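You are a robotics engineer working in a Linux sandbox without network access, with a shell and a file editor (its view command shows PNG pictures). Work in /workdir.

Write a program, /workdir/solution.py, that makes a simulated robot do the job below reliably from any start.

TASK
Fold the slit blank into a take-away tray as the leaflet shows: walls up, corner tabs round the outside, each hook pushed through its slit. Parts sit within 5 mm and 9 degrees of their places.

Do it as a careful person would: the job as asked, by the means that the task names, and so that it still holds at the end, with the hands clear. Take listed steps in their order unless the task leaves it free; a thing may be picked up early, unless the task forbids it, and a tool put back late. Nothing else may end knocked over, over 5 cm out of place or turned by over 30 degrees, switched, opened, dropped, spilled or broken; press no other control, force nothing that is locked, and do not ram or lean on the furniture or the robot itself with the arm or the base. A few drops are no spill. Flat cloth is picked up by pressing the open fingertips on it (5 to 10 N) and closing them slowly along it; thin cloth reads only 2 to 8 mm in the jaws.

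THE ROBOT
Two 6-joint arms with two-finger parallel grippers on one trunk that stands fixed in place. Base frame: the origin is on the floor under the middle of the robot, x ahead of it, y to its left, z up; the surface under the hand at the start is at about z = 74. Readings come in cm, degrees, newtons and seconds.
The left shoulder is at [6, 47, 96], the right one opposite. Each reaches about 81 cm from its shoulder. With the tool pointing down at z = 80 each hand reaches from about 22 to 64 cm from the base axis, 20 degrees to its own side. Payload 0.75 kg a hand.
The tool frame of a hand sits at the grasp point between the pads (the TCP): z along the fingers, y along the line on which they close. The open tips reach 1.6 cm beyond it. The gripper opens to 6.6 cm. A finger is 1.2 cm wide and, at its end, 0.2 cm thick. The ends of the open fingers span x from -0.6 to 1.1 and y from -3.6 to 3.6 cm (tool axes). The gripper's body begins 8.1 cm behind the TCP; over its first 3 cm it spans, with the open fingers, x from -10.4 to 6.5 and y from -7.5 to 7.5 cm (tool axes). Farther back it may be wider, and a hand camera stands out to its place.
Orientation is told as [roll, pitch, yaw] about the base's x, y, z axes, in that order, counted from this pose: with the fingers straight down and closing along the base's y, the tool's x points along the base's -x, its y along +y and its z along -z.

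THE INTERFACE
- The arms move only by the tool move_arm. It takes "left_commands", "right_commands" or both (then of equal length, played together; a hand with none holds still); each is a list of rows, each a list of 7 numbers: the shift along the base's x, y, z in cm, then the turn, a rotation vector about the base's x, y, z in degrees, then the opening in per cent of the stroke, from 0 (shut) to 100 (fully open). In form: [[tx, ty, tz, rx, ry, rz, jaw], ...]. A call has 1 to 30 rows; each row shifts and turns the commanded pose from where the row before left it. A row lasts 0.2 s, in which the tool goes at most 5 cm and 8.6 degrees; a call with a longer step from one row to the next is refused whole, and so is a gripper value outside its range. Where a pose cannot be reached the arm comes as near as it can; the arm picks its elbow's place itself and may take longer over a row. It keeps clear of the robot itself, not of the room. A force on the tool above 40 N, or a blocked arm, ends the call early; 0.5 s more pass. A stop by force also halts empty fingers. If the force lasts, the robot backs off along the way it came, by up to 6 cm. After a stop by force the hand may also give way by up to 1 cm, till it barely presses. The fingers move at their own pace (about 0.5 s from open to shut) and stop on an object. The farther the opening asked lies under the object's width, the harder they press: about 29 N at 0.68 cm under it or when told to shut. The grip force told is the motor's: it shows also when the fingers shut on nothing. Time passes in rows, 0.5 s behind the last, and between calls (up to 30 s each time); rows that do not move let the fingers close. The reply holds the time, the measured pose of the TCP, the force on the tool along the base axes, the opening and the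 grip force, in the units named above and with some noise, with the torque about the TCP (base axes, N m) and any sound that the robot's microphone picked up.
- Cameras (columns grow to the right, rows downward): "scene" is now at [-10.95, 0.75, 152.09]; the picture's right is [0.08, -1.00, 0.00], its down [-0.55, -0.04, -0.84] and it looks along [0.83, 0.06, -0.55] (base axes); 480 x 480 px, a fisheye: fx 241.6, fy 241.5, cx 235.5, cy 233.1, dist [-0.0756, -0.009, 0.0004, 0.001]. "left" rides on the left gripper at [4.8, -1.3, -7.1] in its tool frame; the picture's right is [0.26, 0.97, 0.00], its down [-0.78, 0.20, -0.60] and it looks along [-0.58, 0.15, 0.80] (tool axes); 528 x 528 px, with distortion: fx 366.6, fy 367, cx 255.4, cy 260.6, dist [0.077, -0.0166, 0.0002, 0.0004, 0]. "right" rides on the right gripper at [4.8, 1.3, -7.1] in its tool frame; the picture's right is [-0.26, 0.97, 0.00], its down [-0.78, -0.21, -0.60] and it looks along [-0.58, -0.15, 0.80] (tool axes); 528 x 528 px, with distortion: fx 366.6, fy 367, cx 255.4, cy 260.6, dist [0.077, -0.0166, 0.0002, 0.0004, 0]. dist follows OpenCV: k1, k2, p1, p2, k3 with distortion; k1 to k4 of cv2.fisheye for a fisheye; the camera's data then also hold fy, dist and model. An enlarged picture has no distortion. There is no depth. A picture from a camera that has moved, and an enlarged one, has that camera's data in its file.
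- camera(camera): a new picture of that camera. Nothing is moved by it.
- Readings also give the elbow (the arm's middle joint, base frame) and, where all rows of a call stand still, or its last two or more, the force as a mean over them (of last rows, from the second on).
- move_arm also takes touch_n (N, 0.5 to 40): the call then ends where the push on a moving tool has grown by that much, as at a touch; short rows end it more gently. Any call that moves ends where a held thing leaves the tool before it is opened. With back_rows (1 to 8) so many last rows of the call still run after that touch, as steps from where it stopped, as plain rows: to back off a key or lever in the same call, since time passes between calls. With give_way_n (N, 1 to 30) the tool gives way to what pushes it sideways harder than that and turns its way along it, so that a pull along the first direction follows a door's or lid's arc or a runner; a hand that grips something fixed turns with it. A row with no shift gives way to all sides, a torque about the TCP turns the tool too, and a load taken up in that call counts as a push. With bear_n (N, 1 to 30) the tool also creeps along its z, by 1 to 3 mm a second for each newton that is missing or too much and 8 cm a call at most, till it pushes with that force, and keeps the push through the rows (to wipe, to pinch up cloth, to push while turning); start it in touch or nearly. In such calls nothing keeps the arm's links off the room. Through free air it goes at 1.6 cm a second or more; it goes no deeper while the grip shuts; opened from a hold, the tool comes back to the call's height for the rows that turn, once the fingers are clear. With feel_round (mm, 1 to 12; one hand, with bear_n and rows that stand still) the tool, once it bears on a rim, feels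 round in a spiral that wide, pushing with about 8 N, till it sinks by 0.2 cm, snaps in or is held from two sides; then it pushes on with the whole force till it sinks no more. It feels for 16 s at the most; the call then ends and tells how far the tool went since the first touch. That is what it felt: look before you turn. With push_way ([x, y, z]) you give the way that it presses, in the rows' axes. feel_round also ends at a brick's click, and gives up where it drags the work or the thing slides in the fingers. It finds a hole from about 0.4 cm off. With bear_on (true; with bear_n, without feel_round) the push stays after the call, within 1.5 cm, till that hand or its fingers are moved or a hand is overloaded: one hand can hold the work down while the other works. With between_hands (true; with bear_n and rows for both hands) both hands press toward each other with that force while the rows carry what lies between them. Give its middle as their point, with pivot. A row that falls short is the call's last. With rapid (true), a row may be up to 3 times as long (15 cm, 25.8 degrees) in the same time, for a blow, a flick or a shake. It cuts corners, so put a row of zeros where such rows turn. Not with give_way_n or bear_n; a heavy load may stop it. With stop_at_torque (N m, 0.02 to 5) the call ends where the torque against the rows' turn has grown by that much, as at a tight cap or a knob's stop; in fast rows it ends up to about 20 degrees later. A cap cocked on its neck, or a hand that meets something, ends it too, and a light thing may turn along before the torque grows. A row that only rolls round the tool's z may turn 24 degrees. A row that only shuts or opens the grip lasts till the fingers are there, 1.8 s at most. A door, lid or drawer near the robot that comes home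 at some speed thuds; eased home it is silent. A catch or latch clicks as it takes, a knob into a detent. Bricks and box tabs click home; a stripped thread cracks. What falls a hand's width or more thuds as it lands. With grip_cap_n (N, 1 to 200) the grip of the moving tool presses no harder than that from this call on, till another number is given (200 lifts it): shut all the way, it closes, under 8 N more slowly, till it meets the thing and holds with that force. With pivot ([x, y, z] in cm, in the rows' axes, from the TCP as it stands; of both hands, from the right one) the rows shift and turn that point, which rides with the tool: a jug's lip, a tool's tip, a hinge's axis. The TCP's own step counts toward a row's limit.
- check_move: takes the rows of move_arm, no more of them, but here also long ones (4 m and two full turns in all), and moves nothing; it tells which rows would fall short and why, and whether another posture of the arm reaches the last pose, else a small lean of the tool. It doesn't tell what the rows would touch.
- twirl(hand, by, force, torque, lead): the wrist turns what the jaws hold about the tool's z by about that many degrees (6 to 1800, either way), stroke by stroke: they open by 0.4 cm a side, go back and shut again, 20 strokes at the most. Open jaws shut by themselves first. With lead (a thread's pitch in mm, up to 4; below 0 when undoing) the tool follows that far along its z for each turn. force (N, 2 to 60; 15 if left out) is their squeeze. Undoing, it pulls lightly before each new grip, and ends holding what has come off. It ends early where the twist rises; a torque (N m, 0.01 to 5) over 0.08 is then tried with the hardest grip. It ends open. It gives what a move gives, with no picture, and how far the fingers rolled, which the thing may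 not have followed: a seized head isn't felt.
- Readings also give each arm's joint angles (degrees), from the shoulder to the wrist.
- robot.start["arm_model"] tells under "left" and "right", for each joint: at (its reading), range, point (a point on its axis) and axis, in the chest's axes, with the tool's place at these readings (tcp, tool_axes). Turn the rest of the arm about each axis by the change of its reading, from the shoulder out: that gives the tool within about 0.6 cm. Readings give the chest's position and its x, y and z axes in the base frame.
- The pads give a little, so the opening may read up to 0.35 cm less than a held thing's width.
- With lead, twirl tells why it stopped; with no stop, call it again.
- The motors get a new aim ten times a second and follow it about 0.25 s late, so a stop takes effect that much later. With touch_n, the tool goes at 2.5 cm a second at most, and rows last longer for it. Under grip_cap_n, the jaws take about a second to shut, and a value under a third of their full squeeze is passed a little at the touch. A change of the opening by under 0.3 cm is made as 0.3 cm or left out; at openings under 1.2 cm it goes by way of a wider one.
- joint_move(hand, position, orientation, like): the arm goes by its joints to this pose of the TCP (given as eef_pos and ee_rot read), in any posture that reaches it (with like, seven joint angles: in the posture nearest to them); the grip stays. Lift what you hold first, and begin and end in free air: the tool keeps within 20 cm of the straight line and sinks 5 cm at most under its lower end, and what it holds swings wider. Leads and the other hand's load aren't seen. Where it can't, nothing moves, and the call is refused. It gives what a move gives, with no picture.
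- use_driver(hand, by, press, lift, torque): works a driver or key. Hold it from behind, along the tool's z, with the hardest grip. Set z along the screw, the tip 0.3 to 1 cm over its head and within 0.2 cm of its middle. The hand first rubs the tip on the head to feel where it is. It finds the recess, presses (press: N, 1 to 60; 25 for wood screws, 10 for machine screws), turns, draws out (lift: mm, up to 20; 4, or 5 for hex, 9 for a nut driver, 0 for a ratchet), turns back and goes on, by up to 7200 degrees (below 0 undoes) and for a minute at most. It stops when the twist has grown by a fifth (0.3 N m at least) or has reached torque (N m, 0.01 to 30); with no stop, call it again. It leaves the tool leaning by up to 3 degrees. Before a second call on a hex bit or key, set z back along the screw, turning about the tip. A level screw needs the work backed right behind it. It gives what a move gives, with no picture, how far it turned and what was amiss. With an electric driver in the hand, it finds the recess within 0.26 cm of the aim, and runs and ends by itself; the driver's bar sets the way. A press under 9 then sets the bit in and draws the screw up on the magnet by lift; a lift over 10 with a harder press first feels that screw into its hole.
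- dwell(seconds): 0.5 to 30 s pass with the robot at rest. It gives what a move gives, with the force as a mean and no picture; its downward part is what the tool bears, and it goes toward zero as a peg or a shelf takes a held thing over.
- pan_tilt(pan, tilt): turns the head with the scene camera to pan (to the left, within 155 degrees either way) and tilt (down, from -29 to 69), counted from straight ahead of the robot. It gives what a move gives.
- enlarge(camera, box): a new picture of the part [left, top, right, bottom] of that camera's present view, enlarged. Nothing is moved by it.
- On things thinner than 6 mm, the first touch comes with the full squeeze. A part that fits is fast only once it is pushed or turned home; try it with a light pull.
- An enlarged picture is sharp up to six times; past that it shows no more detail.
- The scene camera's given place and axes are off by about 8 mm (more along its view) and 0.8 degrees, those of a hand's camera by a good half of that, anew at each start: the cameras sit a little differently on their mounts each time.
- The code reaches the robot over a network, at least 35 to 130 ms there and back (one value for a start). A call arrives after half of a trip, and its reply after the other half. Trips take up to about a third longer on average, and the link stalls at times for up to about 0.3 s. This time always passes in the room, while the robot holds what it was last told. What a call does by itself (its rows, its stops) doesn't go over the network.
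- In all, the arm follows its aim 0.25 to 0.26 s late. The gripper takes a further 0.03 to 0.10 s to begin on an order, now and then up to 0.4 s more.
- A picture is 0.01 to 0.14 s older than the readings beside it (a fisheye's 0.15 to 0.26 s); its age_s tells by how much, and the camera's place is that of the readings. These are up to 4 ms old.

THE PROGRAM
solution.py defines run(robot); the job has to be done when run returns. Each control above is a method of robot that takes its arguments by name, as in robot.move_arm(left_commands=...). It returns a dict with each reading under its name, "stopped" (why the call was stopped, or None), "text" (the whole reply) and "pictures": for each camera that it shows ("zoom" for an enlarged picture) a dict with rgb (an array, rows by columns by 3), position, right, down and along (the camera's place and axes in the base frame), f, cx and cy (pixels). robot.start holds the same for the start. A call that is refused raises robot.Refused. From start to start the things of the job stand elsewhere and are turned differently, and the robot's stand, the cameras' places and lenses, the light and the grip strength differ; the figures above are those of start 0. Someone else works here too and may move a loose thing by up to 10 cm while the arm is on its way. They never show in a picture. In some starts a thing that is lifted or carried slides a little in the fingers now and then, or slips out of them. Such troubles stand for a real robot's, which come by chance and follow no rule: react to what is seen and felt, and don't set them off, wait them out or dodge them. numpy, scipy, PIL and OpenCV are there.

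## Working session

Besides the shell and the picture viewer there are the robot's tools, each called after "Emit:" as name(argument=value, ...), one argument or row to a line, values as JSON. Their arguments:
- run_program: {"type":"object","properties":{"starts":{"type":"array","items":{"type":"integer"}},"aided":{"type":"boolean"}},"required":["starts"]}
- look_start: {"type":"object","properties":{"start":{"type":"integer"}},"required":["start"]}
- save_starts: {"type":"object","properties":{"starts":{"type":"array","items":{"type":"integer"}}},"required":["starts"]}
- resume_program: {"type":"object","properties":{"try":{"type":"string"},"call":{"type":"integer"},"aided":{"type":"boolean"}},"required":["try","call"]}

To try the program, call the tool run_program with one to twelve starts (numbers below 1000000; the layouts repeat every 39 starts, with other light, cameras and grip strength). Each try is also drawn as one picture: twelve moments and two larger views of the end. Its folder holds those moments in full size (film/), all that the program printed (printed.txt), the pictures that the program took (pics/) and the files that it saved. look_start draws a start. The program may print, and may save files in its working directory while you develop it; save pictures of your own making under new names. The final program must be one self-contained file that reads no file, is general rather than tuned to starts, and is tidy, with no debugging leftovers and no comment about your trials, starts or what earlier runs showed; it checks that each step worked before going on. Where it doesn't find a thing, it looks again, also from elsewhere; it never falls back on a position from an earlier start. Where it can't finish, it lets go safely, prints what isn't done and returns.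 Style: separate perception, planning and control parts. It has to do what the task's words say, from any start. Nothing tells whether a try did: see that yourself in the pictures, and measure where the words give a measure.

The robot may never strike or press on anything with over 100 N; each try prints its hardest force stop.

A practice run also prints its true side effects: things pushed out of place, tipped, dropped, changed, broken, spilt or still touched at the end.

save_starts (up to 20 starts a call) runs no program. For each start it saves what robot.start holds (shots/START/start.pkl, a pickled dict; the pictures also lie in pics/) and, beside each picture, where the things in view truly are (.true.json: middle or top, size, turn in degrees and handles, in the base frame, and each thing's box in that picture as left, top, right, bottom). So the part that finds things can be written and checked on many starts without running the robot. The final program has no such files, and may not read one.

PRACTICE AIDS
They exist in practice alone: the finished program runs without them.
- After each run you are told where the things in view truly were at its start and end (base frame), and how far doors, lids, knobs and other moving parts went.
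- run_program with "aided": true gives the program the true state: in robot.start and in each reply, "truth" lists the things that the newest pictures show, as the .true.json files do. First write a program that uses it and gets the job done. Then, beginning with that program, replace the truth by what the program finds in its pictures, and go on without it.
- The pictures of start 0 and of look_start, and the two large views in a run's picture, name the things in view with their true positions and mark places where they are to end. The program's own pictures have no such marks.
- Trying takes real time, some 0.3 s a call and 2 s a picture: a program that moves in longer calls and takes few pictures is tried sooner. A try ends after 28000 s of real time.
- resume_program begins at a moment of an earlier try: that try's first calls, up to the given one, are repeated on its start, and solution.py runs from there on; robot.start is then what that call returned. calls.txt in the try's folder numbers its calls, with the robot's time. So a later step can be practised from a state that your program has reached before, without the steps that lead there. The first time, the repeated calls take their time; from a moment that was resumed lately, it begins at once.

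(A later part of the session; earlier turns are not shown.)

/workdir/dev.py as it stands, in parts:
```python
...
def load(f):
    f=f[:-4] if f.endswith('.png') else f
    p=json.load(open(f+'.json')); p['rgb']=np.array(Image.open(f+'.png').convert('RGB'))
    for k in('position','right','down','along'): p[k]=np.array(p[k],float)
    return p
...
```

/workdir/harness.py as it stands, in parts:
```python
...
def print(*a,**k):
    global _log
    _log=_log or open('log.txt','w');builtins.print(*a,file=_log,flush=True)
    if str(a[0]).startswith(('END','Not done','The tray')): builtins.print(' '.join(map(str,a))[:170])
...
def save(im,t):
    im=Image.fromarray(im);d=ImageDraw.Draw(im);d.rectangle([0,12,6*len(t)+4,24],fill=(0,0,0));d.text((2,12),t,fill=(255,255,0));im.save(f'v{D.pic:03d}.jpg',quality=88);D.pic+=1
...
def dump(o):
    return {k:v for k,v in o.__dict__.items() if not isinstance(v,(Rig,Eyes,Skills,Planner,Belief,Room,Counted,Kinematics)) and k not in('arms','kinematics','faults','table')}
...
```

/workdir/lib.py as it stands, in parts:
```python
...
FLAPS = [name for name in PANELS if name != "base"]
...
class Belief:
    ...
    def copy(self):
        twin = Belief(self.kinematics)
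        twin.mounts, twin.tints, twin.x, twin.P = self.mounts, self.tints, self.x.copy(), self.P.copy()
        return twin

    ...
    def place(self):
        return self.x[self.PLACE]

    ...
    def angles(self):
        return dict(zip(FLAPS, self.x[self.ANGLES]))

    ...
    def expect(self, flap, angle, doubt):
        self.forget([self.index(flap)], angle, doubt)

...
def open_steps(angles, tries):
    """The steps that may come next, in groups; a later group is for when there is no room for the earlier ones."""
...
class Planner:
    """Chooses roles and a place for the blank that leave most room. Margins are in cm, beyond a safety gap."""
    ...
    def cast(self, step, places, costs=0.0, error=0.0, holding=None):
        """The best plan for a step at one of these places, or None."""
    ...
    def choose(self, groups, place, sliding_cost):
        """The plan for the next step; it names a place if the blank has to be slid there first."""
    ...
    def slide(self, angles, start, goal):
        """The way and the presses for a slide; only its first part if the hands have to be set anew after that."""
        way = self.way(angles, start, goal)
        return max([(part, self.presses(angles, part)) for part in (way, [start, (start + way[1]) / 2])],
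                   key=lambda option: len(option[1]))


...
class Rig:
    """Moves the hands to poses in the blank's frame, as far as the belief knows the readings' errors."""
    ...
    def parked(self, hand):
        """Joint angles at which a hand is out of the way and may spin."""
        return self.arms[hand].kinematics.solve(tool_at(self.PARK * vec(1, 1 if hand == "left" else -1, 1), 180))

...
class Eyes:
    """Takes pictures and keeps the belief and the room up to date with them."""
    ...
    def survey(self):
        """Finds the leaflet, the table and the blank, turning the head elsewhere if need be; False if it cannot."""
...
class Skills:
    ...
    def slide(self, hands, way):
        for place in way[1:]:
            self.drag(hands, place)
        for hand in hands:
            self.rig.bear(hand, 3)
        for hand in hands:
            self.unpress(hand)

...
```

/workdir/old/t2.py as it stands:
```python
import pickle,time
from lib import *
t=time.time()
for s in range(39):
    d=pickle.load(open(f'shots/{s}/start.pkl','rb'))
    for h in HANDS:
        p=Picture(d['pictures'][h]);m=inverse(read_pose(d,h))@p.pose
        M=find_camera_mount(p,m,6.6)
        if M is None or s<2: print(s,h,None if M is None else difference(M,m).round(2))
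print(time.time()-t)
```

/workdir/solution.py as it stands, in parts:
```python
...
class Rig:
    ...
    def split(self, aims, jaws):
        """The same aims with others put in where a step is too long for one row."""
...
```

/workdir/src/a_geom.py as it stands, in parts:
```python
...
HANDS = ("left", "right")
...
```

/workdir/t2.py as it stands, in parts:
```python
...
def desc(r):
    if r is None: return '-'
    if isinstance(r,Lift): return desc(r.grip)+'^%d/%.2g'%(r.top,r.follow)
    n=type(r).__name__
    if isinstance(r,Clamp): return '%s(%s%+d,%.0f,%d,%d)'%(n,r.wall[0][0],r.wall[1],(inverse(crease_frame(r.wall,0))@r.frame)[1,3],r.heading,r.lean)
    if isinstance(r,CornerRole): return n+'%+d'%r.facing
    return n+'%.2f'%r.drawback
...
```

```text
truly, at the start (base frame, cm): slit tray blank middle [31.5, 3.5, 74.1], turned -94.0 degrees; slit tray blank back left hook middle [45.5, 21.7, 74.1], turned to 0.0 degrees (shut 90.0, open 0.0); slit tray blank back left corner tab middle [45.4, 19.5, 74.1], turned to 0.0 degrees (shut 90.0, open 0.0); slit tray blank left end wall middle [32.5, 20.4, 74.1], turned to 0.0 degrees (shut 90.0, open 0.0); slit tray blank right end wall middle [30.4, -13.4, 74.1], turned to 0.0 degrees (shut 90.0, open 0.0); slit tray blank back side wall middle [44.2, 2.7, 74.1], turned to 0.0 degrees (shut 90.0, open 0.0); slit tray blank back right corner tab middle [43.3, -14.1, 74.1], turned to 0.0 degrees (shut 90.0, open 0.0); slit tray blank back right hook middle [43.2, -16.3, 74.1], turned to 0.0 degrees (shut 90.0, open 0.0); tray leaflet middle [59.5, -9.9, 87.3], turned -88.0 degrees
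truly, at the end (base frame, cm): slit tray blank middle [37.0, -19.3, 74.1], turned -84.0 degrees; slit tray blank front right hook middle [30.9, -34.9, 76.1], turned to 93.4 degrees (shut 90.0, open 0.0); slit tray blank front right corner tab middle [29.3, -35.5, 76.1], turned to 89.3 degrees (shut 90.0, open 0.0); slit tray blank right end wall middle [38.5, -34.3, 76.0], turned to 89.4 degrees (shut 90.0, open 0.0); slit tray blank front side wall middle [26.2, -20.4, 76.0], turned to 90.9 degrees (shut 90.0, open 0.0); slit tray blank back right hook middle [46.1, -33.3, 76.1], turned to 89.7 degrees (shut 90.0, open 0.0); slit tray blank back right corner tab middle [47.9, -33.6, 76.1], turned to 89.7 degrees (shut 90.0, open 0.0); slit tray blank back side wall middle [47.8, -18.2, 76.0], turned to 90.6 degrees (shut 90.0, open 0.0); slit tray blank front left hook middle [27.8, -5.4, 76.1], turned to 90.5 degrees (shut 90.0, open 0.0); slit tray blank front left corner tab middle [26.1, -5.1, 76.1], turned to 90.4 degrees (shut 90.0, open 0.0); slit tray blank left end wall middle [35.4, -4.3, 76.0], turned to 89.6 degrees (shut 90.0, open 0.0); slit tray blank back left hook middle [43.1, -3.8, 76.1], turned to 90.3 degrees (shut 90.0, open 0.0); slit tray blank back left corner tab middle [44.7, -3.1, 76.1], turned to 90.1 degrees (shut 90.0, open 0.0); tray leaflet middle [59.6, -9.9, 87.3], turned -88.0 degrees
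truly, parts that move: slit tray blank back left hook turns from 90 (shut) to 0 (open) degrees: 0 at the start, 0 to 172 on the way, 90.3 at the end; slit tray blank back left corner tab turns from 90 (shut) to 0 (open) degrees: 0 at the start, 0 to 90.5 on the way, 90.1 at the end; slit tray blank left end wall turns from 90 (shut) to 0 (open) degrees: 0 at the start, -1.5 to 170.9 on the way, 89.6 at the end; slit tray blank right end wall turns from 90 (shut) to 0 (open) degrees: 0 at the start, 0 to 166.6 on the way, 89.4 at the end; slit tray blank back side wall turns from 90 (shut) to 0 (open) degrees: 0 at the start, 0 to 90.9 on the way, 90.6 at the end; slit tray blank back right corner tab turns from 90 (shut) to 0 (open) degrees: 0 at the start, 0 to 90.3 on the way, 89.7 at the end; slit tray blank back right hook turns from 90 (shut) to 0 (open) degrees: 0 at the start, 0 to 172 on the way, 89.7 at the end; slit tray blank front side wall turns from 90 (shut) to 0 (open) degrees: 0 at the start, 0 to 90.9 on the way, 90.9 at the end
Trying again: stopped in row 18 (left hand): the held thing left the tool; the commanded pose is now the measured one
Trying again: the right hand does not see the blank where it was
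The tray is folded and all four hooks hold.

start 95: the program ran to its end; ended at 1443 s after 1005 calls; force stops 0; side effects: none; picture: runs/077_start95/film.png
truly, at the start (base frame, cm): slit tray blank middle [35.0, -1.8, 74.1], turned -116.0 degrees; slit tray blank back right corner tab middle [39.0, -22.6, 74.1], turned to 0.0 degrees (shut 90.0, open 0.0); slit tray blank back right hook middle [38.0, -24.5, 74.1], turned to 0.0 degrees (shut 90.0, open 0.0); slit tray blank right end wall middle [27.4, -16.9, 74.1], turned to 0.0 degrees (shut 90.0, open 0.0); tray leaflet middle [58.6, -20.6, 87.3], turned -100.0 degrees; slit tray blank back side wall middle [46.4, -7.5, 74.1], turned to 0.0 degrees (shut 90.0, open 0.0); slit tray blank front left corner tab middle [30.9, 19.1, 74.1], turned to 0.0 degrees (shut 90.0, open 0.0); slit tray blank front left hook middle [31.9, 21.0, 74.1], turned to 0.0 degrees (shut 90.0, open 0.0); slit tray blank left end wall middle [42.5, 13.4, 74.1], turned to 0.0 degrees (shut 90.0, open 0.0); slit tray blank front side wall middle [23.5, 3.9, 74.1], turned to 0.0 degrees (shut 90.0, open 0.0); slit tray blank back left corner tab middle [54.0, 7.5, 74.1], turned to 0.0 degrees (shut 90.0, open 0.0); slit tray blank back left hook middle [55.0, 9.5, 74.1], turned to 0.0 degrees (shut 90.0, open 0.0)
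truly, at the end (base frame, cm): slit tray blank middle [37.2, 5.1, 74.1], turned -115.0 degrees; slit tray blank front left corner tab middle [35.1, 22.9, 76.1], turned to 89.5 degrees (shut 90.0, open 0.0); slit tray blank front left hook middle [36.5, 21.8, 76.1], turned to 91.7 degrees (shut 90.0, open 0.0); slit tray blank left end wall middle [43.5, 18.8, 76.0], turned to 89.4 degrees (shut 90.0, open 0.0); slit tray blank back right corner tab middle [39.4, -12.7, 76.1], turned to 89.8 degrees (shut 90.0, open 0.0); slit tray blank back right hook middle [38.0, -11.6, 76.1], turned to 90.1 degrees (shut 90.0, open 0.0); slit tray blank front side wall middle [27.4, 9.6, 76.0], turned to 90.3 degrees (shut 90.0, open 0.0); slit tray blank right end wall middle [31.0, -8.6, 76.0], turned to 89.4 degrees (shut 90.0, open 0.0); slit tray blank back left hook middle [50.4, 15.3, 76.1], turned to 90.1 degrees (shut 90.0, open 0.0); tray leaflet middle [58.7, -20.7, 87.3], turned -100.0 degrees; slit tray blank back left corner tab middle [52.1, 15.1, 76.1], turned to 90.1 degrees (shut 90.0, open 0.0); slit tray blank front right hook middle [24.0, -5.2, 76.1], turned to 92.4 degrees (shut 90.0, open 0.0); slit tray blank front right corner tab middle [22.3, -4.9, 76.1], turned to 89.3 degrees (shut 90.0, open 0.0); slit tray blank back side wall middle [47.1, 0.5, 76.0], turned to 90.9 degrees (shut 90.0, open 0.0)
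truly, parts that move: slit tray blank back right corner tab turns from 90 (shut) to 0 (open) degrees: 0 at the start, 0 to 90.2 on the way, 89.8 at the end; slit tray blank back right hook turns from 90 (shut) to 0 (open) degrees: 0 at the start, 0 to 172 on the way, 90.1 at the end; slit tray blank right end wall turns from 90 (shut) to 0 (open) degrees: 0 at the start, 0 to 166.7 on the way, 89.4 at the end; slit tray blank back side wall turns from 90 (shut) to 0 (open) degrees: 0 at the start, 0 to 90.9 on the way, 90.9 at the end; slit tray blank front left corner tab turns from 90 (shut) to 0 (open) degrees: 0 at the start, 0 to 90.1 on the way, 89.5 at the end; slit tray blank front left hook turns from 90 (shut) to 0 (open) degrees: 0 at the start, 0 to 172 on the way, 91.7 at the end; slit tray blank left end wall turns from 90 (shut) to 0 (open) degrees: 0 at the start, -0.4 to 172 on the way, 89.4 at the end; slit tray blank front side wall turns from 90 (shut) to 0 (open) degrees: 0 at the start, 0 to 90.9 on the way, 90.3 at the end
The tray is folded and all four hooks hold.

start 102: the program ran to its end; ended at 1607 s after 1024 calls; force stops 0; side effects: none; picture: runs/077_start102/film.png
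truly, at the start (base frame, cm): slit tray blank middle [45.3, 0.8, 74.1], turned -90.0 degrees; slit tray blank front left corner tab middle [32.3, 17.6, 74.1], turned to 0.0 degrees (shut 90.0, open 0.0); slit tray blank front left hook middle [32.3, 19.8, 74.1], turned to 0.0 degrees (shut 90.0, open 0.0); slit tray blank front right corner tab middle [32.5, -16.0, 74.1], turned to 0.0 degrees (shut 90.0, open 0.0); slit tray blank front right hook middle [32.6, -18.2, 74.1], turned to 0.0 degrees (shut 90.0, open 0.0); slit tray blank front side wall middle [32.6, 0.8, 74.1], turned to 0.0 degrees (shut 90.0, open 0.0); slit tray blank left end wall middle [45.2, 17.8, 74.1], turned to 0.0 degrees (shut 90.0, open 0.0); slit tray blank right end wall middle [45.4, -16.1, 74.1], turned to 0.0 degrees (shut 90.0, open 0.0); slit tray blank back left corner tab middle [58.2, 17.7, 74.1], turned to 0.0 degrees (shut 90.0, open 0.0); slit tray blank back left hook middle [58.1, 19.9, 74.1], turned to 0.0 degrees (shut 90.0, open 0.0); slit tray blank back right corner tab middle [58.4, -15.9, 74.1], turned to 0.0 degrees (shut 90.0, open 0.0); slit tray blank back right hook middle [58.4, -18.1, 74.1], turned to 0.0 degrees (shut 90.0, open 0.0); slit tray blank back side wall middle [58.1, 0.9, 74.1], turned to 0.0 degrees (shut 90.0, open 0.0)
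truly, at the end (base frame, cm): slit tray blank middle [39.7, 5.8, 74.1], turned -92.0 degrees; slit tray blank front left corner tab middle [31.0, 21.5, 76.1], turned to 89.1 degrees (shut 90.0, open 0.0); slit tray blank front left hook middle [32.6, 21.0, 76.1], turned to 93.3 degrees (shut 90.0, open 0.0); slit tray blank left end wall middle [40.3, 20.9, 76.0], turned to 89.4 degrees (shut 90.0, open 0.0); slit tray blank back left hook middle [48.0, 20.3, 76.1], turned to 92.9 degrees (shut 90.0, open 0.0); slit tray blank back left corner tab middle [49.7, 20.7, 76.1], turned to 89.8 degrees (shut 90.0, open 0.0); slit tray blank front right corner tab middle [29.6, -9.1, 76.1], turned to 89.4 degrees (shut 90.0, open 0.0); slit tray blank front right hook middle [31.3, -8.7, 76.1], turned to 92.8 degrees (shut 90.0, open 0.0); slit tray blank right end wall middle [39.0, -9.3, 76.0], turned to 89.4 degrees (shut 90.0, open 0.0); slit tray blank front side wall middle [28.8, 6.3, 76.0], turned to 90.2 degrees (shut 90.0, open 0.0); slit tray blank back right hook middle [46.7, -9.3, 76.1], turned to 90.4 degrees (shut 90.0, open 0.0); slit tray blank back right corner tab middle [48.3, -9.9, 76.1], turned to 90.1 degrees (shut 90.0, open 0.0); slit tray blank back side wall middle [50.5, 5.3, 76.0], turned to 90.9 degrees (shut 90.0, open 0.0)
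truly, parts that move: slit tray blank front left corner tab turns from 90 (shut) to 0 (open) degrees: 0 at the start, 0 to 90.1 on the way, 89.1 at the end; slit tray blank front left hook turns from 90 (shut) to 0 (open) degrees: 0 at the start, 0 to 172 on the way, 93.3 at the end; slit tray blank front right corner tab turns from 90 (shut) to 0 (open) degrees: 0 at the start, 0 to 90.2 on the way, 89.4 at the end; slit tray blank front right hook turns from 90 (shut) to 0 (open) degrees: 0 at the start, -1.5 to 172 on the way, 92.8 at the end; slit tray blank front side wall turns from 90 (shut) to 0 (open) degrees: 0 at the start, 0 to 90.9 on the way, 90.2 at the end; slit tray blank left end wall turns from 90 (shut) to 0 (open) degrees: 0 at the start, -0.8 to 172 on the way, 89.4 at the end; slit tray blank right end wall turns from 90 (shut) to 0 (open) degrees: 0 at the start, 0 to 172 on the way, 89.4 at the end; slit tray blank back left corner tab turns from 90 (shut) to 0 (open) degrees: 0 at the start, 0 to 90.3 on the way, 89.8 at the end
The tray is folded and all four hooks hold.

start 104: the program ran to its end; ended at 1304 s after 899 calls; force stops 0; side effects: none; picture: runs/077_start104/film.png
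truly, at the start (base frame, cm): slit tray blank middle [29.4, 20.6, 74.1], turned -83.0 degrees; slit tray blank right end wall middle [31.5, 3.8, 74.1], turned to 0.0 degrees (shut 90.0, open 0.0); slit tray blank back right corner tab middle [44.3, 5.5, 74.1], turned to 0.0 degrees (shut 90.0, open 0.0); slit tray blank back right hook middle [44.5, 3.3, 74.1], turned to 0.0 degrees (shut 90.0, open 0.0); slit tray blank back side wall middle [42.1, 22.2, 74.1], turned to 0.0 degrees (shut 90.0, open 0.0); slit tray blank left end wall middle [27.3, 37.4, 74.1], turned to 0.0 degrees (shut 90.0, open 0.0); slit tray blank back left hook middle [39.9, 41.0, 74.1], turned to 0.0 degrees (shut 90.0, open 0.0); slit tray blank back left corner tab middle [40.2, 38.9, 74.1], turned to 0.0 degrees (shut 90.0, open 0.0); tray leaflet middle [58.3, 23.1, 87.3], turned -81.0 degrees
truly, at the end (base frame, cm): slit tray blank middle [40.8, -17.9, 74.1], turned -73.0 degrees; slit tray blank front right corner tab middle [35.7, -36.8, 76.2], turned to 27.0 degrees (shut 90.0, open 0.0); slit tray blank front right hook middle [37.3, -38.4, 76.2], turned to 0.0 degrees (shut 90.0, open 0.0); slit tray blank front side wall middle [30.3, -21.1, 76.0], turned to 88.2 degrees (shut 90.0, open 0.0); slit tray blank right end wall middle [45.1, -32.3, 76.0], turned to 89.9 degrees (shut 90.0, open 0.0); slit tray blank back right hook middle [56.6, -32.6, 76.7], turned to 0.0 degrees (shut 90.0, open 0.0); slit tray blank back right corner tab middle [56.8, -30.5, 76.1], turned to 26.8 degrees (shut 90.0, open 0.0); tray leaflet middle [58.3, 23.1, 87.3], turned -81.0 degrees; slit tray blank front left hook middle [29.1, -6.0, 76.2], turned to 93.6 degrees (shut 90.0, open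 0.0); slit tray blank front left corner tab middle [27.3, -6.0, 76.2], turned to 89.9 degrees (shut 90.0, open 0.0); slit tray blank back side wall middle [52.4, -14.4, 75.5], turned to 49.9 degrees (shut 90.0, open 0.0); slit tray blank left end wall middle [36.5, -3.5, 76.0], turned to 89.5 degrees (shut 90.0, open 0.0); slit tray blank back left hook middle [45.8, 3.0, 76.8], turned to -0.0 degrees (shut 90.0, open 0.0); slit tray blank back left corner tab middle [47.2, 1.4, 76.1], turned to 29.1 degrees (shut 90.0, open 0.0)
truly, parts that move: slit tray blank right end wall turns from 90 (shut) to 0 (open) degrees: 0 at the start, -0.9 to 168.6 on the way, 89.9 at the end; slit tray blank back right corner tab turns from 90 (shut) to 0 (open) degrees: 0 at the start, 0 to 52.8 on the way, 26.8 at the end; slit tray blank back right hook turns from 90 (shut) to 0 (open) degrees: 0 at the start, 0 to 0 on the way, 0 at the end; slit tray blank back side wall turns from 90 (shut) to 0 (open) degrees: 0 at the start, 0 to 90.9 on the way, 49.9 at the end; slit tray blank left end wall turns from 90 (shut) to 0 (open) degrees: 0 at the start, 0 to 172 on the way, 89.5 at the end; slit tray blank back left hook turns from 90 (shut) to 0 (open) degrees: 0 at the start, 0 to 0 on the way, -0 at the end; slit tray blank back left corner tab turns from 90 (shut) to 0 (open) degrees: 0 at the start, 0 to 57.1 on the way, 29.1 at the end; slit tray blank front right corner tab turns from 90 (shut) to 0 (open) degrees: 0 at the start, 0 to 53.2 on the way, 27 at the end
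Trying again: the front left hook has not gone far enough
Not done: the back side wall is not upright; the back right hook is not in its slit; the front right hook is not in its slit; the back left hook is not in its slit

start 106: the program ran to its end; ended at 1743 s after 1150 calls; force stops 0; side effects: none; picture: runs/077_start106/film.png
truly, at the start (base frame, cm): slit tray blank middle [36.2, -20.8, 74.1], turned -110.0 degrees; slit tray blank front left corner tab middle [29.9, -0.5, 74.1], turned to 0.0 degrees (shut 90.0, open 0.0); slit tray blank front left hook middle [30.7, 1.5, 74.1], turned to 0.0 degrees (shut 90.0, open 0.0); slit tray blank front side wall middle [24.2, -16.4, 74.1], turned to 0.0 degrees (shut 90.0, open 0.0); slit tray blank left end wall middle [42.1, -4.9, 74.1], turned to 0.0 degrees (shut 90.0, open 0.0); slit tray blank right end wall middle [30.4, -36.7, 74.1], turned to 0.0 degrees (shut 90.0, open 0.0); slit tray blank back right hook middle [41.8, -43.1, 74.1], turned to 0.0 degrees (shut 90.0, open 0.0); slit tray blank back right corner tab middle [42.5, -41.0, 74.1], turned to 0.0 degrees (shut 90.0, open 0.0); slit tray blank back left corner tab middle [54.2, -9.4, 74.1], turned to 0.0 degrees (shut 90.0, open 0.0); slit tray blank back left hook middle [54.9, -7.4, 74.1], turned to 0.0 degrees (shut 90.0, open 0.0); slit tray blank back side wall middle [48.2, -25.2, 74.1], turned to 0.0 degrees (shut 90.0, open 0.0); tray leaflet middle [65.2, -36.5, 87.3], turned -137.0 degrees
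truly, at the end (base frame, cm): slit tray blank middle [41.9, -8.3, 74.1], turned -72.0 degrees; slit tray blank front right corner tab middle [37.8, -25.7, 76.1], turned to 89.5 degrees (shut 90.0, open 0.0); slit tray blank front right hook middle [39.2, -24.7, 76.1], turned to 92.2 degrees (shut 90.0, open 0.0); slit tray blank right end wall middle [46.6, -22.6, 76.0], turned to 89.5 degrees (shut 90.0, open 0.0); slit tray blank front side wall middle [31.5, -11.6, 76.0], turned to 90.2 degrees (shut 90.0, open 0.0); slit tray blank back right hook middle [53.8, -19.9, 76.1], turned to 92.5 degrees (shut 90.0, open 0.0); slit tray blank back right corner tab middle [55.6, -19.9, 76.1], turned to 90.2 degrees (shut 90.0, open 0.0); slit tray blank left end wall middle [37.2, 6.1, 76.0], turned to 89.4 degrees (shut 90.0, open 0.0); slit tray blank back left corner tab middle [46.0, 9.2, 76.1], turned to 89.7 degrees (shut 90.0, open 0.0); slit tray blank back left hook middle [44.6, 8.2, 76.1], turned to 92.2 degrees (shut 90.0, open 0.0); slit tray blank front left hook middle [30.0, 3.5, 76.1], turned to 92.7 degrees (shut 90.0, open 0.0); slit tray blank front left corner tab middle [28.2, 3.4, 76.1], turned to 89.3 degrees (shut 90.0, open 0.0); tray leaflet middle [65.2, -36.5, 87.3], turned -137.0 degrees; slit tray blank back side wall middle [52.2, -4.9, 76.0], turned to 90.9 degrees (shut 90.0, open 0.0)
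truly, parts that move: slit tray blank front left corner tab turns from 90 (shut) to 0 (open) degrees: 0 at the start, 0 to 90.1 on the way, 89.3 at the end; slit tray blank front left hook turns from 90 (shut) to 0 (open) degrees: 0 at the start, 0 to 172 on the way, 92.7 at the end; slit tray blank front side wall turns from 90 (shut) to 0 (open) degrees: 0 at the start, 0 to 91 on the way, 90.2 at the end; slit tray blank left end wall turns from 90 (shut) to 0 (open) degrees: 0 at the start, 0 to 172 on the way, 89.4 at the end; slit tray blank right end wall turns from 90 (shut) to 0 (open) degrees: 0 at the start, -0.5 to 172 on the way, 89.5 at the end; slit tray blank back right hook turns from 90 (shut) to 0 (open) degrees: 0 at the start, -0.3 to 172 on the way, 92.5 at the end; slit tray blank back right corner tab turns from 90 (shut) to 0 (open) degrees: 0 at the start, 0 to 90.4 on the way, 90.2 at the end; slit tray blank back left corner tab turns from 90 (shut) to 0 (open) degrees: 0 at the start, 0 to 90.2 on the way, 89.7 at the end
The tray is folded and all four hooks hold.

start 109: the program ran to its end; ended at 1375 s after 952 calls; force stops 0; side effects: none; picture: runs/077_start109/film.png
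truly, at the start (base frame, cm): slit tray blank middle [34.7, 5.6, 74.1], turned -84.0 degrees; slit tray blank right end wall middle [36.5, -11.3, 74.1], turned to 0.0 degrees (shut 90.0, open 0.0); slit tray blank front right corner tab middle [23.7, -12.5, 74.1], turned to 0.0 degrees (shut 90.0, open 0.0); slit tray blank back right corner tab middle [49.4, -9.7, 74.1], turned to 0.0 degrees (shut 90.0, open 0.0); slit tray blank back right hook middle [49.6, -11.9, 74.1], turned to 0.0 degrees (shut 90.0, open 0.0); slit tray blank back left hook middle [45.4, 25.9, 74.1], turned to 0.0 degrees (shut 90.0, open 0.0); slit tray blank back left corner tab middle [45.7, 23.7, 74.1], turned to 0.0 degrees (shut 90.0, open 0.0); slit tray blank front side wall middle [22.0, 4.2, 74.1], turned to 0.0 degrees (shut 90.0, open 0.0); slit tray blank back side wall middle [47.4, 7.0, 74.1], turned to 0.0 degrees (shut 90.0, open 0.0); slit tray blank left end wall middle [32.8, 22.5, 74.1], turned to 0.0 degrees (shut 90.0, open 0.0); tray leaflet middle [62.9, 3.8, 87.3], turned -78.0 degrees
truly, at the end (base frame, cm): slit tray blank middle [36.9, -1.8, 74.1], turned -78.0 degrees; slit tray blank front right corner tab middle [30.9, -18.7, 76.1], turned to 89.5 degrees (shut 90.0, open 0.0); slit tray blank front right hook middle [32.5, -17.9, 76.1], turned to 92.2 degrees (shut 90.0, open 0.0); slit tray blank right end wall middle [40.1, -16.5, 76.0], turned to 89.4 degrees (shut 90.0, open 0.0); slit tray blank left end wall middle [33.7, 13.0, 76.0], turned to 89.5 degrees (shut 90.0, open 0.0); slit tray blank back left corner tab middle [42.8, 15.2, 76.1], turned to 90.0 degrees (shut 90.0, open 0.0); slit tray blank back left hook middle [41.2, 14.3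, 76.1], turned to 92.3 degrees (shut 90.0, open 0.0); slit tray blank front left hook middle [26.2, 11.1, 76.1], turned to 92.0 degrees (shut 90.0, open 0.0); slit tray blank front left corner tab middle [24.5, 11.2, 76.1], turned to 89.3 degrees (shut 90.0, open 0.0); slit tray blank back right hook middle [47.5, -14.6, 76.1], turned to 92.3 degrees (shut 90.0, open 0.0); slit tray blank back right corner tab middle [49.2, -14.7, 76.1], turned to 90.1 degrees (shut 90.0, open 0.0); slit tray blank front side wall middle [26.2, -4.1, 76.0], turned to 90.3 degrees (shut 90.0, open 0.0); slit tray blank back side wall middle [47.5, 0.5, 76.0], turned to 90.9 degrees (shut 90.0, open 0.0)
truly, parts that move: slit tray blank right end wall turns from 90 (shut) to 0 (open) degrees: 0 at the start, -0.4 to 159.4 on the way, 89.4 at the end; slit tray blank front right corner tab turns from 90 (shut) to 0 (open) degrees: 0 at the start, 0 to 90.1 on the way, 89.5 at the end; slit tray blank back right corner tab turns from 90 (shut) to 0 (open) degrees: 0 at the start, 0 to 90.2 on the way, 90.1 at the end; slit tray blank back right hook turns from 90 (shut) to 0 (open) degrees: 0 at the start, 0 to 172 on the way, 92.3 at the end; slit tray blank back left hook turns from 90 (shut) to 0 (open) degrees: 0 at the start, 0 to 172 on the way, 92.3 at the end; slit tray blank back left corner tab turns from 90 (shut) to 0 (open) degrees: 0 at the start, 0 to 90.3 on the way, 90 at the end; slit tray blank front side wall turns from 90 (shut) to 0 (open) degrees: 0 at the start, 0 to 90.9 on the way, 90.3 at the end; slit tray blank back side wall turns from 90 (shut) to 0 (open) degrees: 0 at the start, 0 to 90.9 on the way, 90.9 at the end
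The tray is folded and all four hooks hold.
```

```bash
cd /workdir && cp solution.py old/solution_077.py && grep enlarge runs/077_start104/calls.txt | awk '{printf "%s ",$1}'; python3 -c "
from PIL import Image, ImageDraw
import glob,os
fs=sorted(glob.glob('runs/077_start104/pics/*zoom*.png'),key=lambda f:int(os.path.basename(f).split('_')[0]))
print(len(fs));fs=list(enumerate(fs))[-15:]
o=Image.new('RGB',(1200,720))
for i,(k,f) in enumerate(fs):
    m=Image.open(f).resize((240,240));ImageDraw.Draw(m).text((3,3),str(k),fill=(255,0,0));o.paste(m,(240*(i%5),240*(i//5)))
o.save('m0.png')"; cat t2.py
```

```text
10 46 88 122 173 206 238 277 313 352 401 424 445 465 531 576 597 618 659 694 728 762 796 830 865 899 26
from lib import *
import pickle,sys,time
np.set_printoptions(precision=1,suppress=True,linewidth=200)
LAY=pickle.load(open('layouts.pkl','rb'));st=pickle.load(open('shots/0/start.pkl','rb'));K={h:Kinematics(st,h) for h in HANDS}
def desc(r):
    if r is None: return '-'
    if isinstance(r,Lift): return desc(r.grip)+'^%d/%.2g'%(r.top,r.follow)
    n=type(r).__name__
    if isinstance(r,Clamp): return '%s(%s%+d,%.0f,%d,%d)'%(n,r.wall[0][0],r.wall[1],(inverse(crease_frame(r.wall,0))@r.frame)[1,3],r.heading,r.lean)
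    if isinstance(r,CornerRole): return n+'%+d'%r.facing
    return n+'%.2f'%r.drawback
def sim(n,show):
    rng=np.random.default_rng(n);place,leaf,tb=LAY[n];room=Room();room.leaflet=leaf+vec(.5,0,0) if leaf is not None else vec(70,0,-105)
    A=dict.fromkeys(FLAPS,0.);room.extend_table(tb);room.extend_table(apply(on_table(place),rim_points(A)));P=Planner(K,room)
    slides=0;cost=.8;worst=9;hold=None;t0=time.time();order='';draw=0
    N=Counter()
    while open_steps(A,N):
        p=None
        if hold and not locked(hold.worker.corner,A): p=P.cast(corner_step(hold.worker.corner,{**A,hold.holder.wall:90},N),place[None],holding=hold)
        if p is None or p.margin<0: p=P.choose(open_steps(A,N),place,cost)
        hold=None
        if p is None: print(n,'STUCK',[s.name for g in open_steps(A,N) for s in g]);return
        if show: print('  ',place,p.step.name[:22],'q%.1f'%p.merit,'m %.1f'%p.margin,p.place,p.hand,desc(p.holder),desc(p.worker))
        if p.place is not None:
            w,pr=P.slide(A,place,p.place);order+='_~'[len(w)-2] if len(pr)==2 else '!%d'%len(pr);c=min(P.room_for(rim_points(A),on_table(np.linspace(a,b,12))).min() for a,b in zip(w,w[1:]));order+='[%.1f]'%(6*c) if c<-.2 else ''
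            place=w[-1]+rng.normal(size=3)*(.3,.3,1);slides+=1;cost+=.8;continue
        cost=.8;worst=min(worst,p.margin);w=p.worker;h=p.holder;g=getattr(h,'grip',h);draw=max(draw,g.drawback)
        if isinstance(g,Clamp): A[g.wall]=max(A[g.wall],50)
        if isinstance(w,Pin):
            A[w.wall]=springs_back_to(h.top-3);order+='c'+(w.wall[0][0] if w.wall in ENDS else 'BF'[w.wall[1]<0])
            if w.wall in ENDS: A['tab',w.wall[1],1]=A['tab',w.wall[1],-1]=25
        elif isinstance(w,Overfold): A[w.wall]=94;order+='o'
        elif w is None: order+='r'
        else:
            hold=p;A[w.flap]={Twist:53,Curl:94,Tuck:90}[type(w)];order+={Twist:'t',Curl:'u',Tuck:'k'}[type(w)]+("'" if w.drawback else '')
            if isinstance(w,Tuck): A[h.wall]=90
        if p.margin<0: order+='(%.1f)'%p.margin
    print(n,'slides',slides,'worst %.1f'%worst,'draw %.1f'%draw,order,'%.0fs'%(time.time()-t0),flush=True)
if __name__=='__main__':
    for n in map(int,sys.argv[2:]): sim(n,int(sys.argv[1]))
```

View /workdir/m0.png

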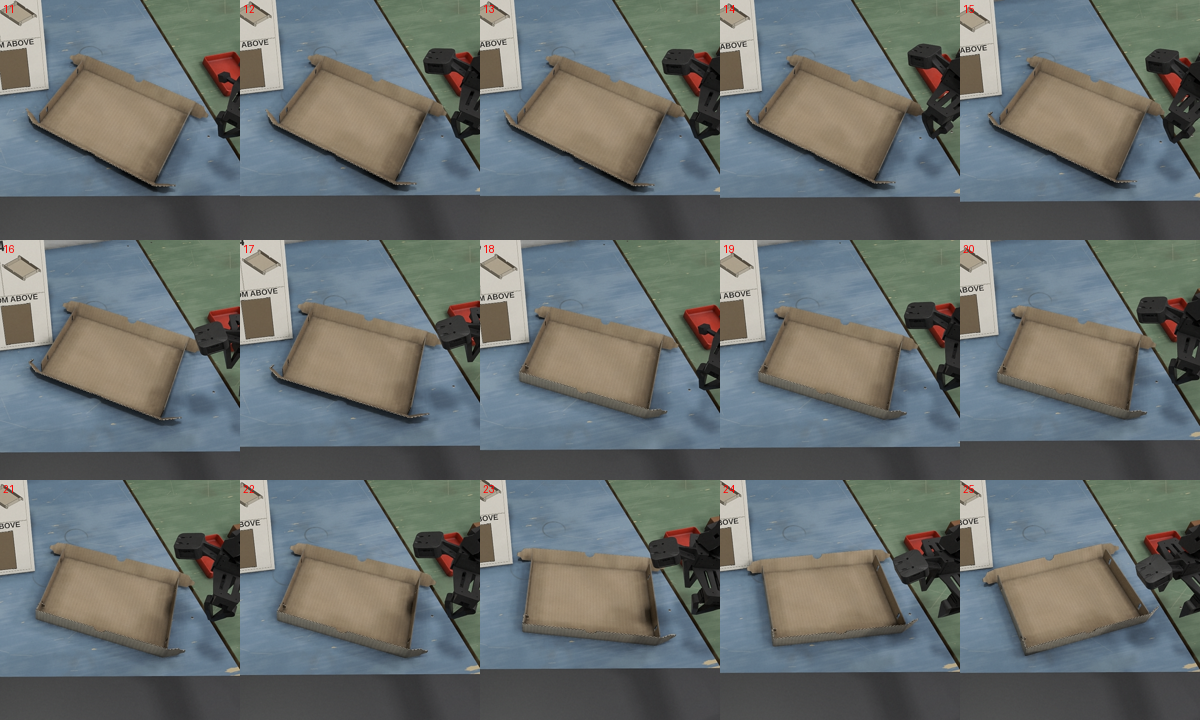

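```bash
cd /workdir && cat > t8.py <<'EOF'
"""replay the head pictures of 077_start104 through survey and planner"""
from t2 import *
from dev import load
import glob,os
run='runs/077_start104'
num=lambda f:int(os.path.basename(f).split('_')[0])
Z=sorted(glob.glob(run+'/pics/*zoom*.png'),key=num);S=sorted(glob.glob(run+'/pics/*scene*.png'),key=num)
class Fake:
    start=st;k=0
    def dwell(s,**a): return st
    pan_tilt=dwell
    def camera(s,camera): return {'pictures':{'scene':load([f for f in S if num(f)<num(Z[s.k])][-1])}}
    def enlarge(s,**a): return {'pictures':{'zoom':load(Z[s.k])}}
R=Fake();rig=Rig(R);rig.take=lambda r:r
for h in HANDS: rig.arms[h].joints=rig.parked(h)
E=Eyes(rig);Bf=rig.belief;P=Planner(K,E.room);E.survey()
for f,a in zip(FLAPS,[90,90,50,88,27,27,29,90,0,0,0,93]): Bf.expect(f,a,1)
states=[]
for n,R.k in enumerate(range(18,26)):
    E.survey();A,place=Bf.angles(),Bf.place();G=open_steps(A,Counter())
    t=E.room.table;states.append((A,place.copy(),E.room.leaflet.copy(),t.points[t.vertices]))
    p=P.choose(G,place,.8*(1+n))
    here=[q for g in G for s in g for q in [P.cast(s,place[None])] if q]
    print(R.k,place,E.room.leaflet,'->',p.step.name[9:],p.place,'q%.1f m%.1f'%(p.merit,p.margin),p.hand,desc(p.holder),desc(p.worker),'here',['%s q%.1f m%.1f'%(q.step.name[9:],q.merit,q.margin) for q in here])
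    if p.place is not None: w,pr=P.slide(A,place,p.place);print('     way',*w[1:],len(pr))
pickle.dump(states,open('t8.pkl','wb'))
EOF
python3 t8.py
```

```text
18 [  45.   -14.8 -110. ] [ 59.2  23.2 -81.4] -> back left hook [ 39. -18. -54.] q-0.5 m2.3 right Brace(s+1,-4,90,0) Twist-1 here []
     way [  43.   -16.4 -110. ] 2
19 [  44.3  -15.5 -110.5] [ 59.2  23.5 -81.4] -> back left hook [ 39. -18. -54.] q-1.3 m2.3 right Brace(s+1,-4,90,0) Twist-1 here []
     way [  42.5  -16.7 -110.5] 2
20 [  42.6  -16.8 -109.5] [ 59.2  23.5 -81.4] -> back left hook [ 39. -18. -54.] q-2.1 m2.4 right Brace(s+1,-4,90,0) Twist-1 here []
     way [  42.   -17.4 -109.5] 2
21 [  42.2  -17.4 -110. ] [ 59.2  23.5 -81.4] -> back left hook [ 39. -18. -54.] q-2.9 m2.4 right Brace(s+1,-4,90,0) Twist-1 here []
     way [  41.7  -17.7 -110. ] 2
22 [  41.5  -17.6 -109.3] [ 59.2  23.5 -81.4] -> back left hook [ 39. -18. -54.] q-3.7 m2.4 right Brace(s+1,-4,90,0) Twist-1 here []
     way [  40.3  -17.8 -100.1] 2
23 [ 40.5 -17.8 -96.9] [ 59.2  23.2 -82.6] -> back left hook [ 39. -18. -54.] q-4.4 m2.4 right Brace(s+1,-4,90,0) Twist-1 here []
     way [ 40.3 -17.9 -82.6] 2
24 [ 41.3 -17.7 -83.3] [ 59.2  23.5 -81.4] -> back left hook [ 39. -18. -54.] q-5.2 m2.4 right Brace(s+1,-4,90,0) Twist-1 here []
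     way [ 40.1 -17.8 -68.7] 2
25 [ 41.2 -17.9 -73.1] [ 59.2  23.5 -81.4] -> back left hook [ 39. -18. -54.] q-5.9 m2.4 right Brace(s+1,-4,90,0) Twist-1 here []
     way [ 40.1 -17.9 -63.5] 2
```

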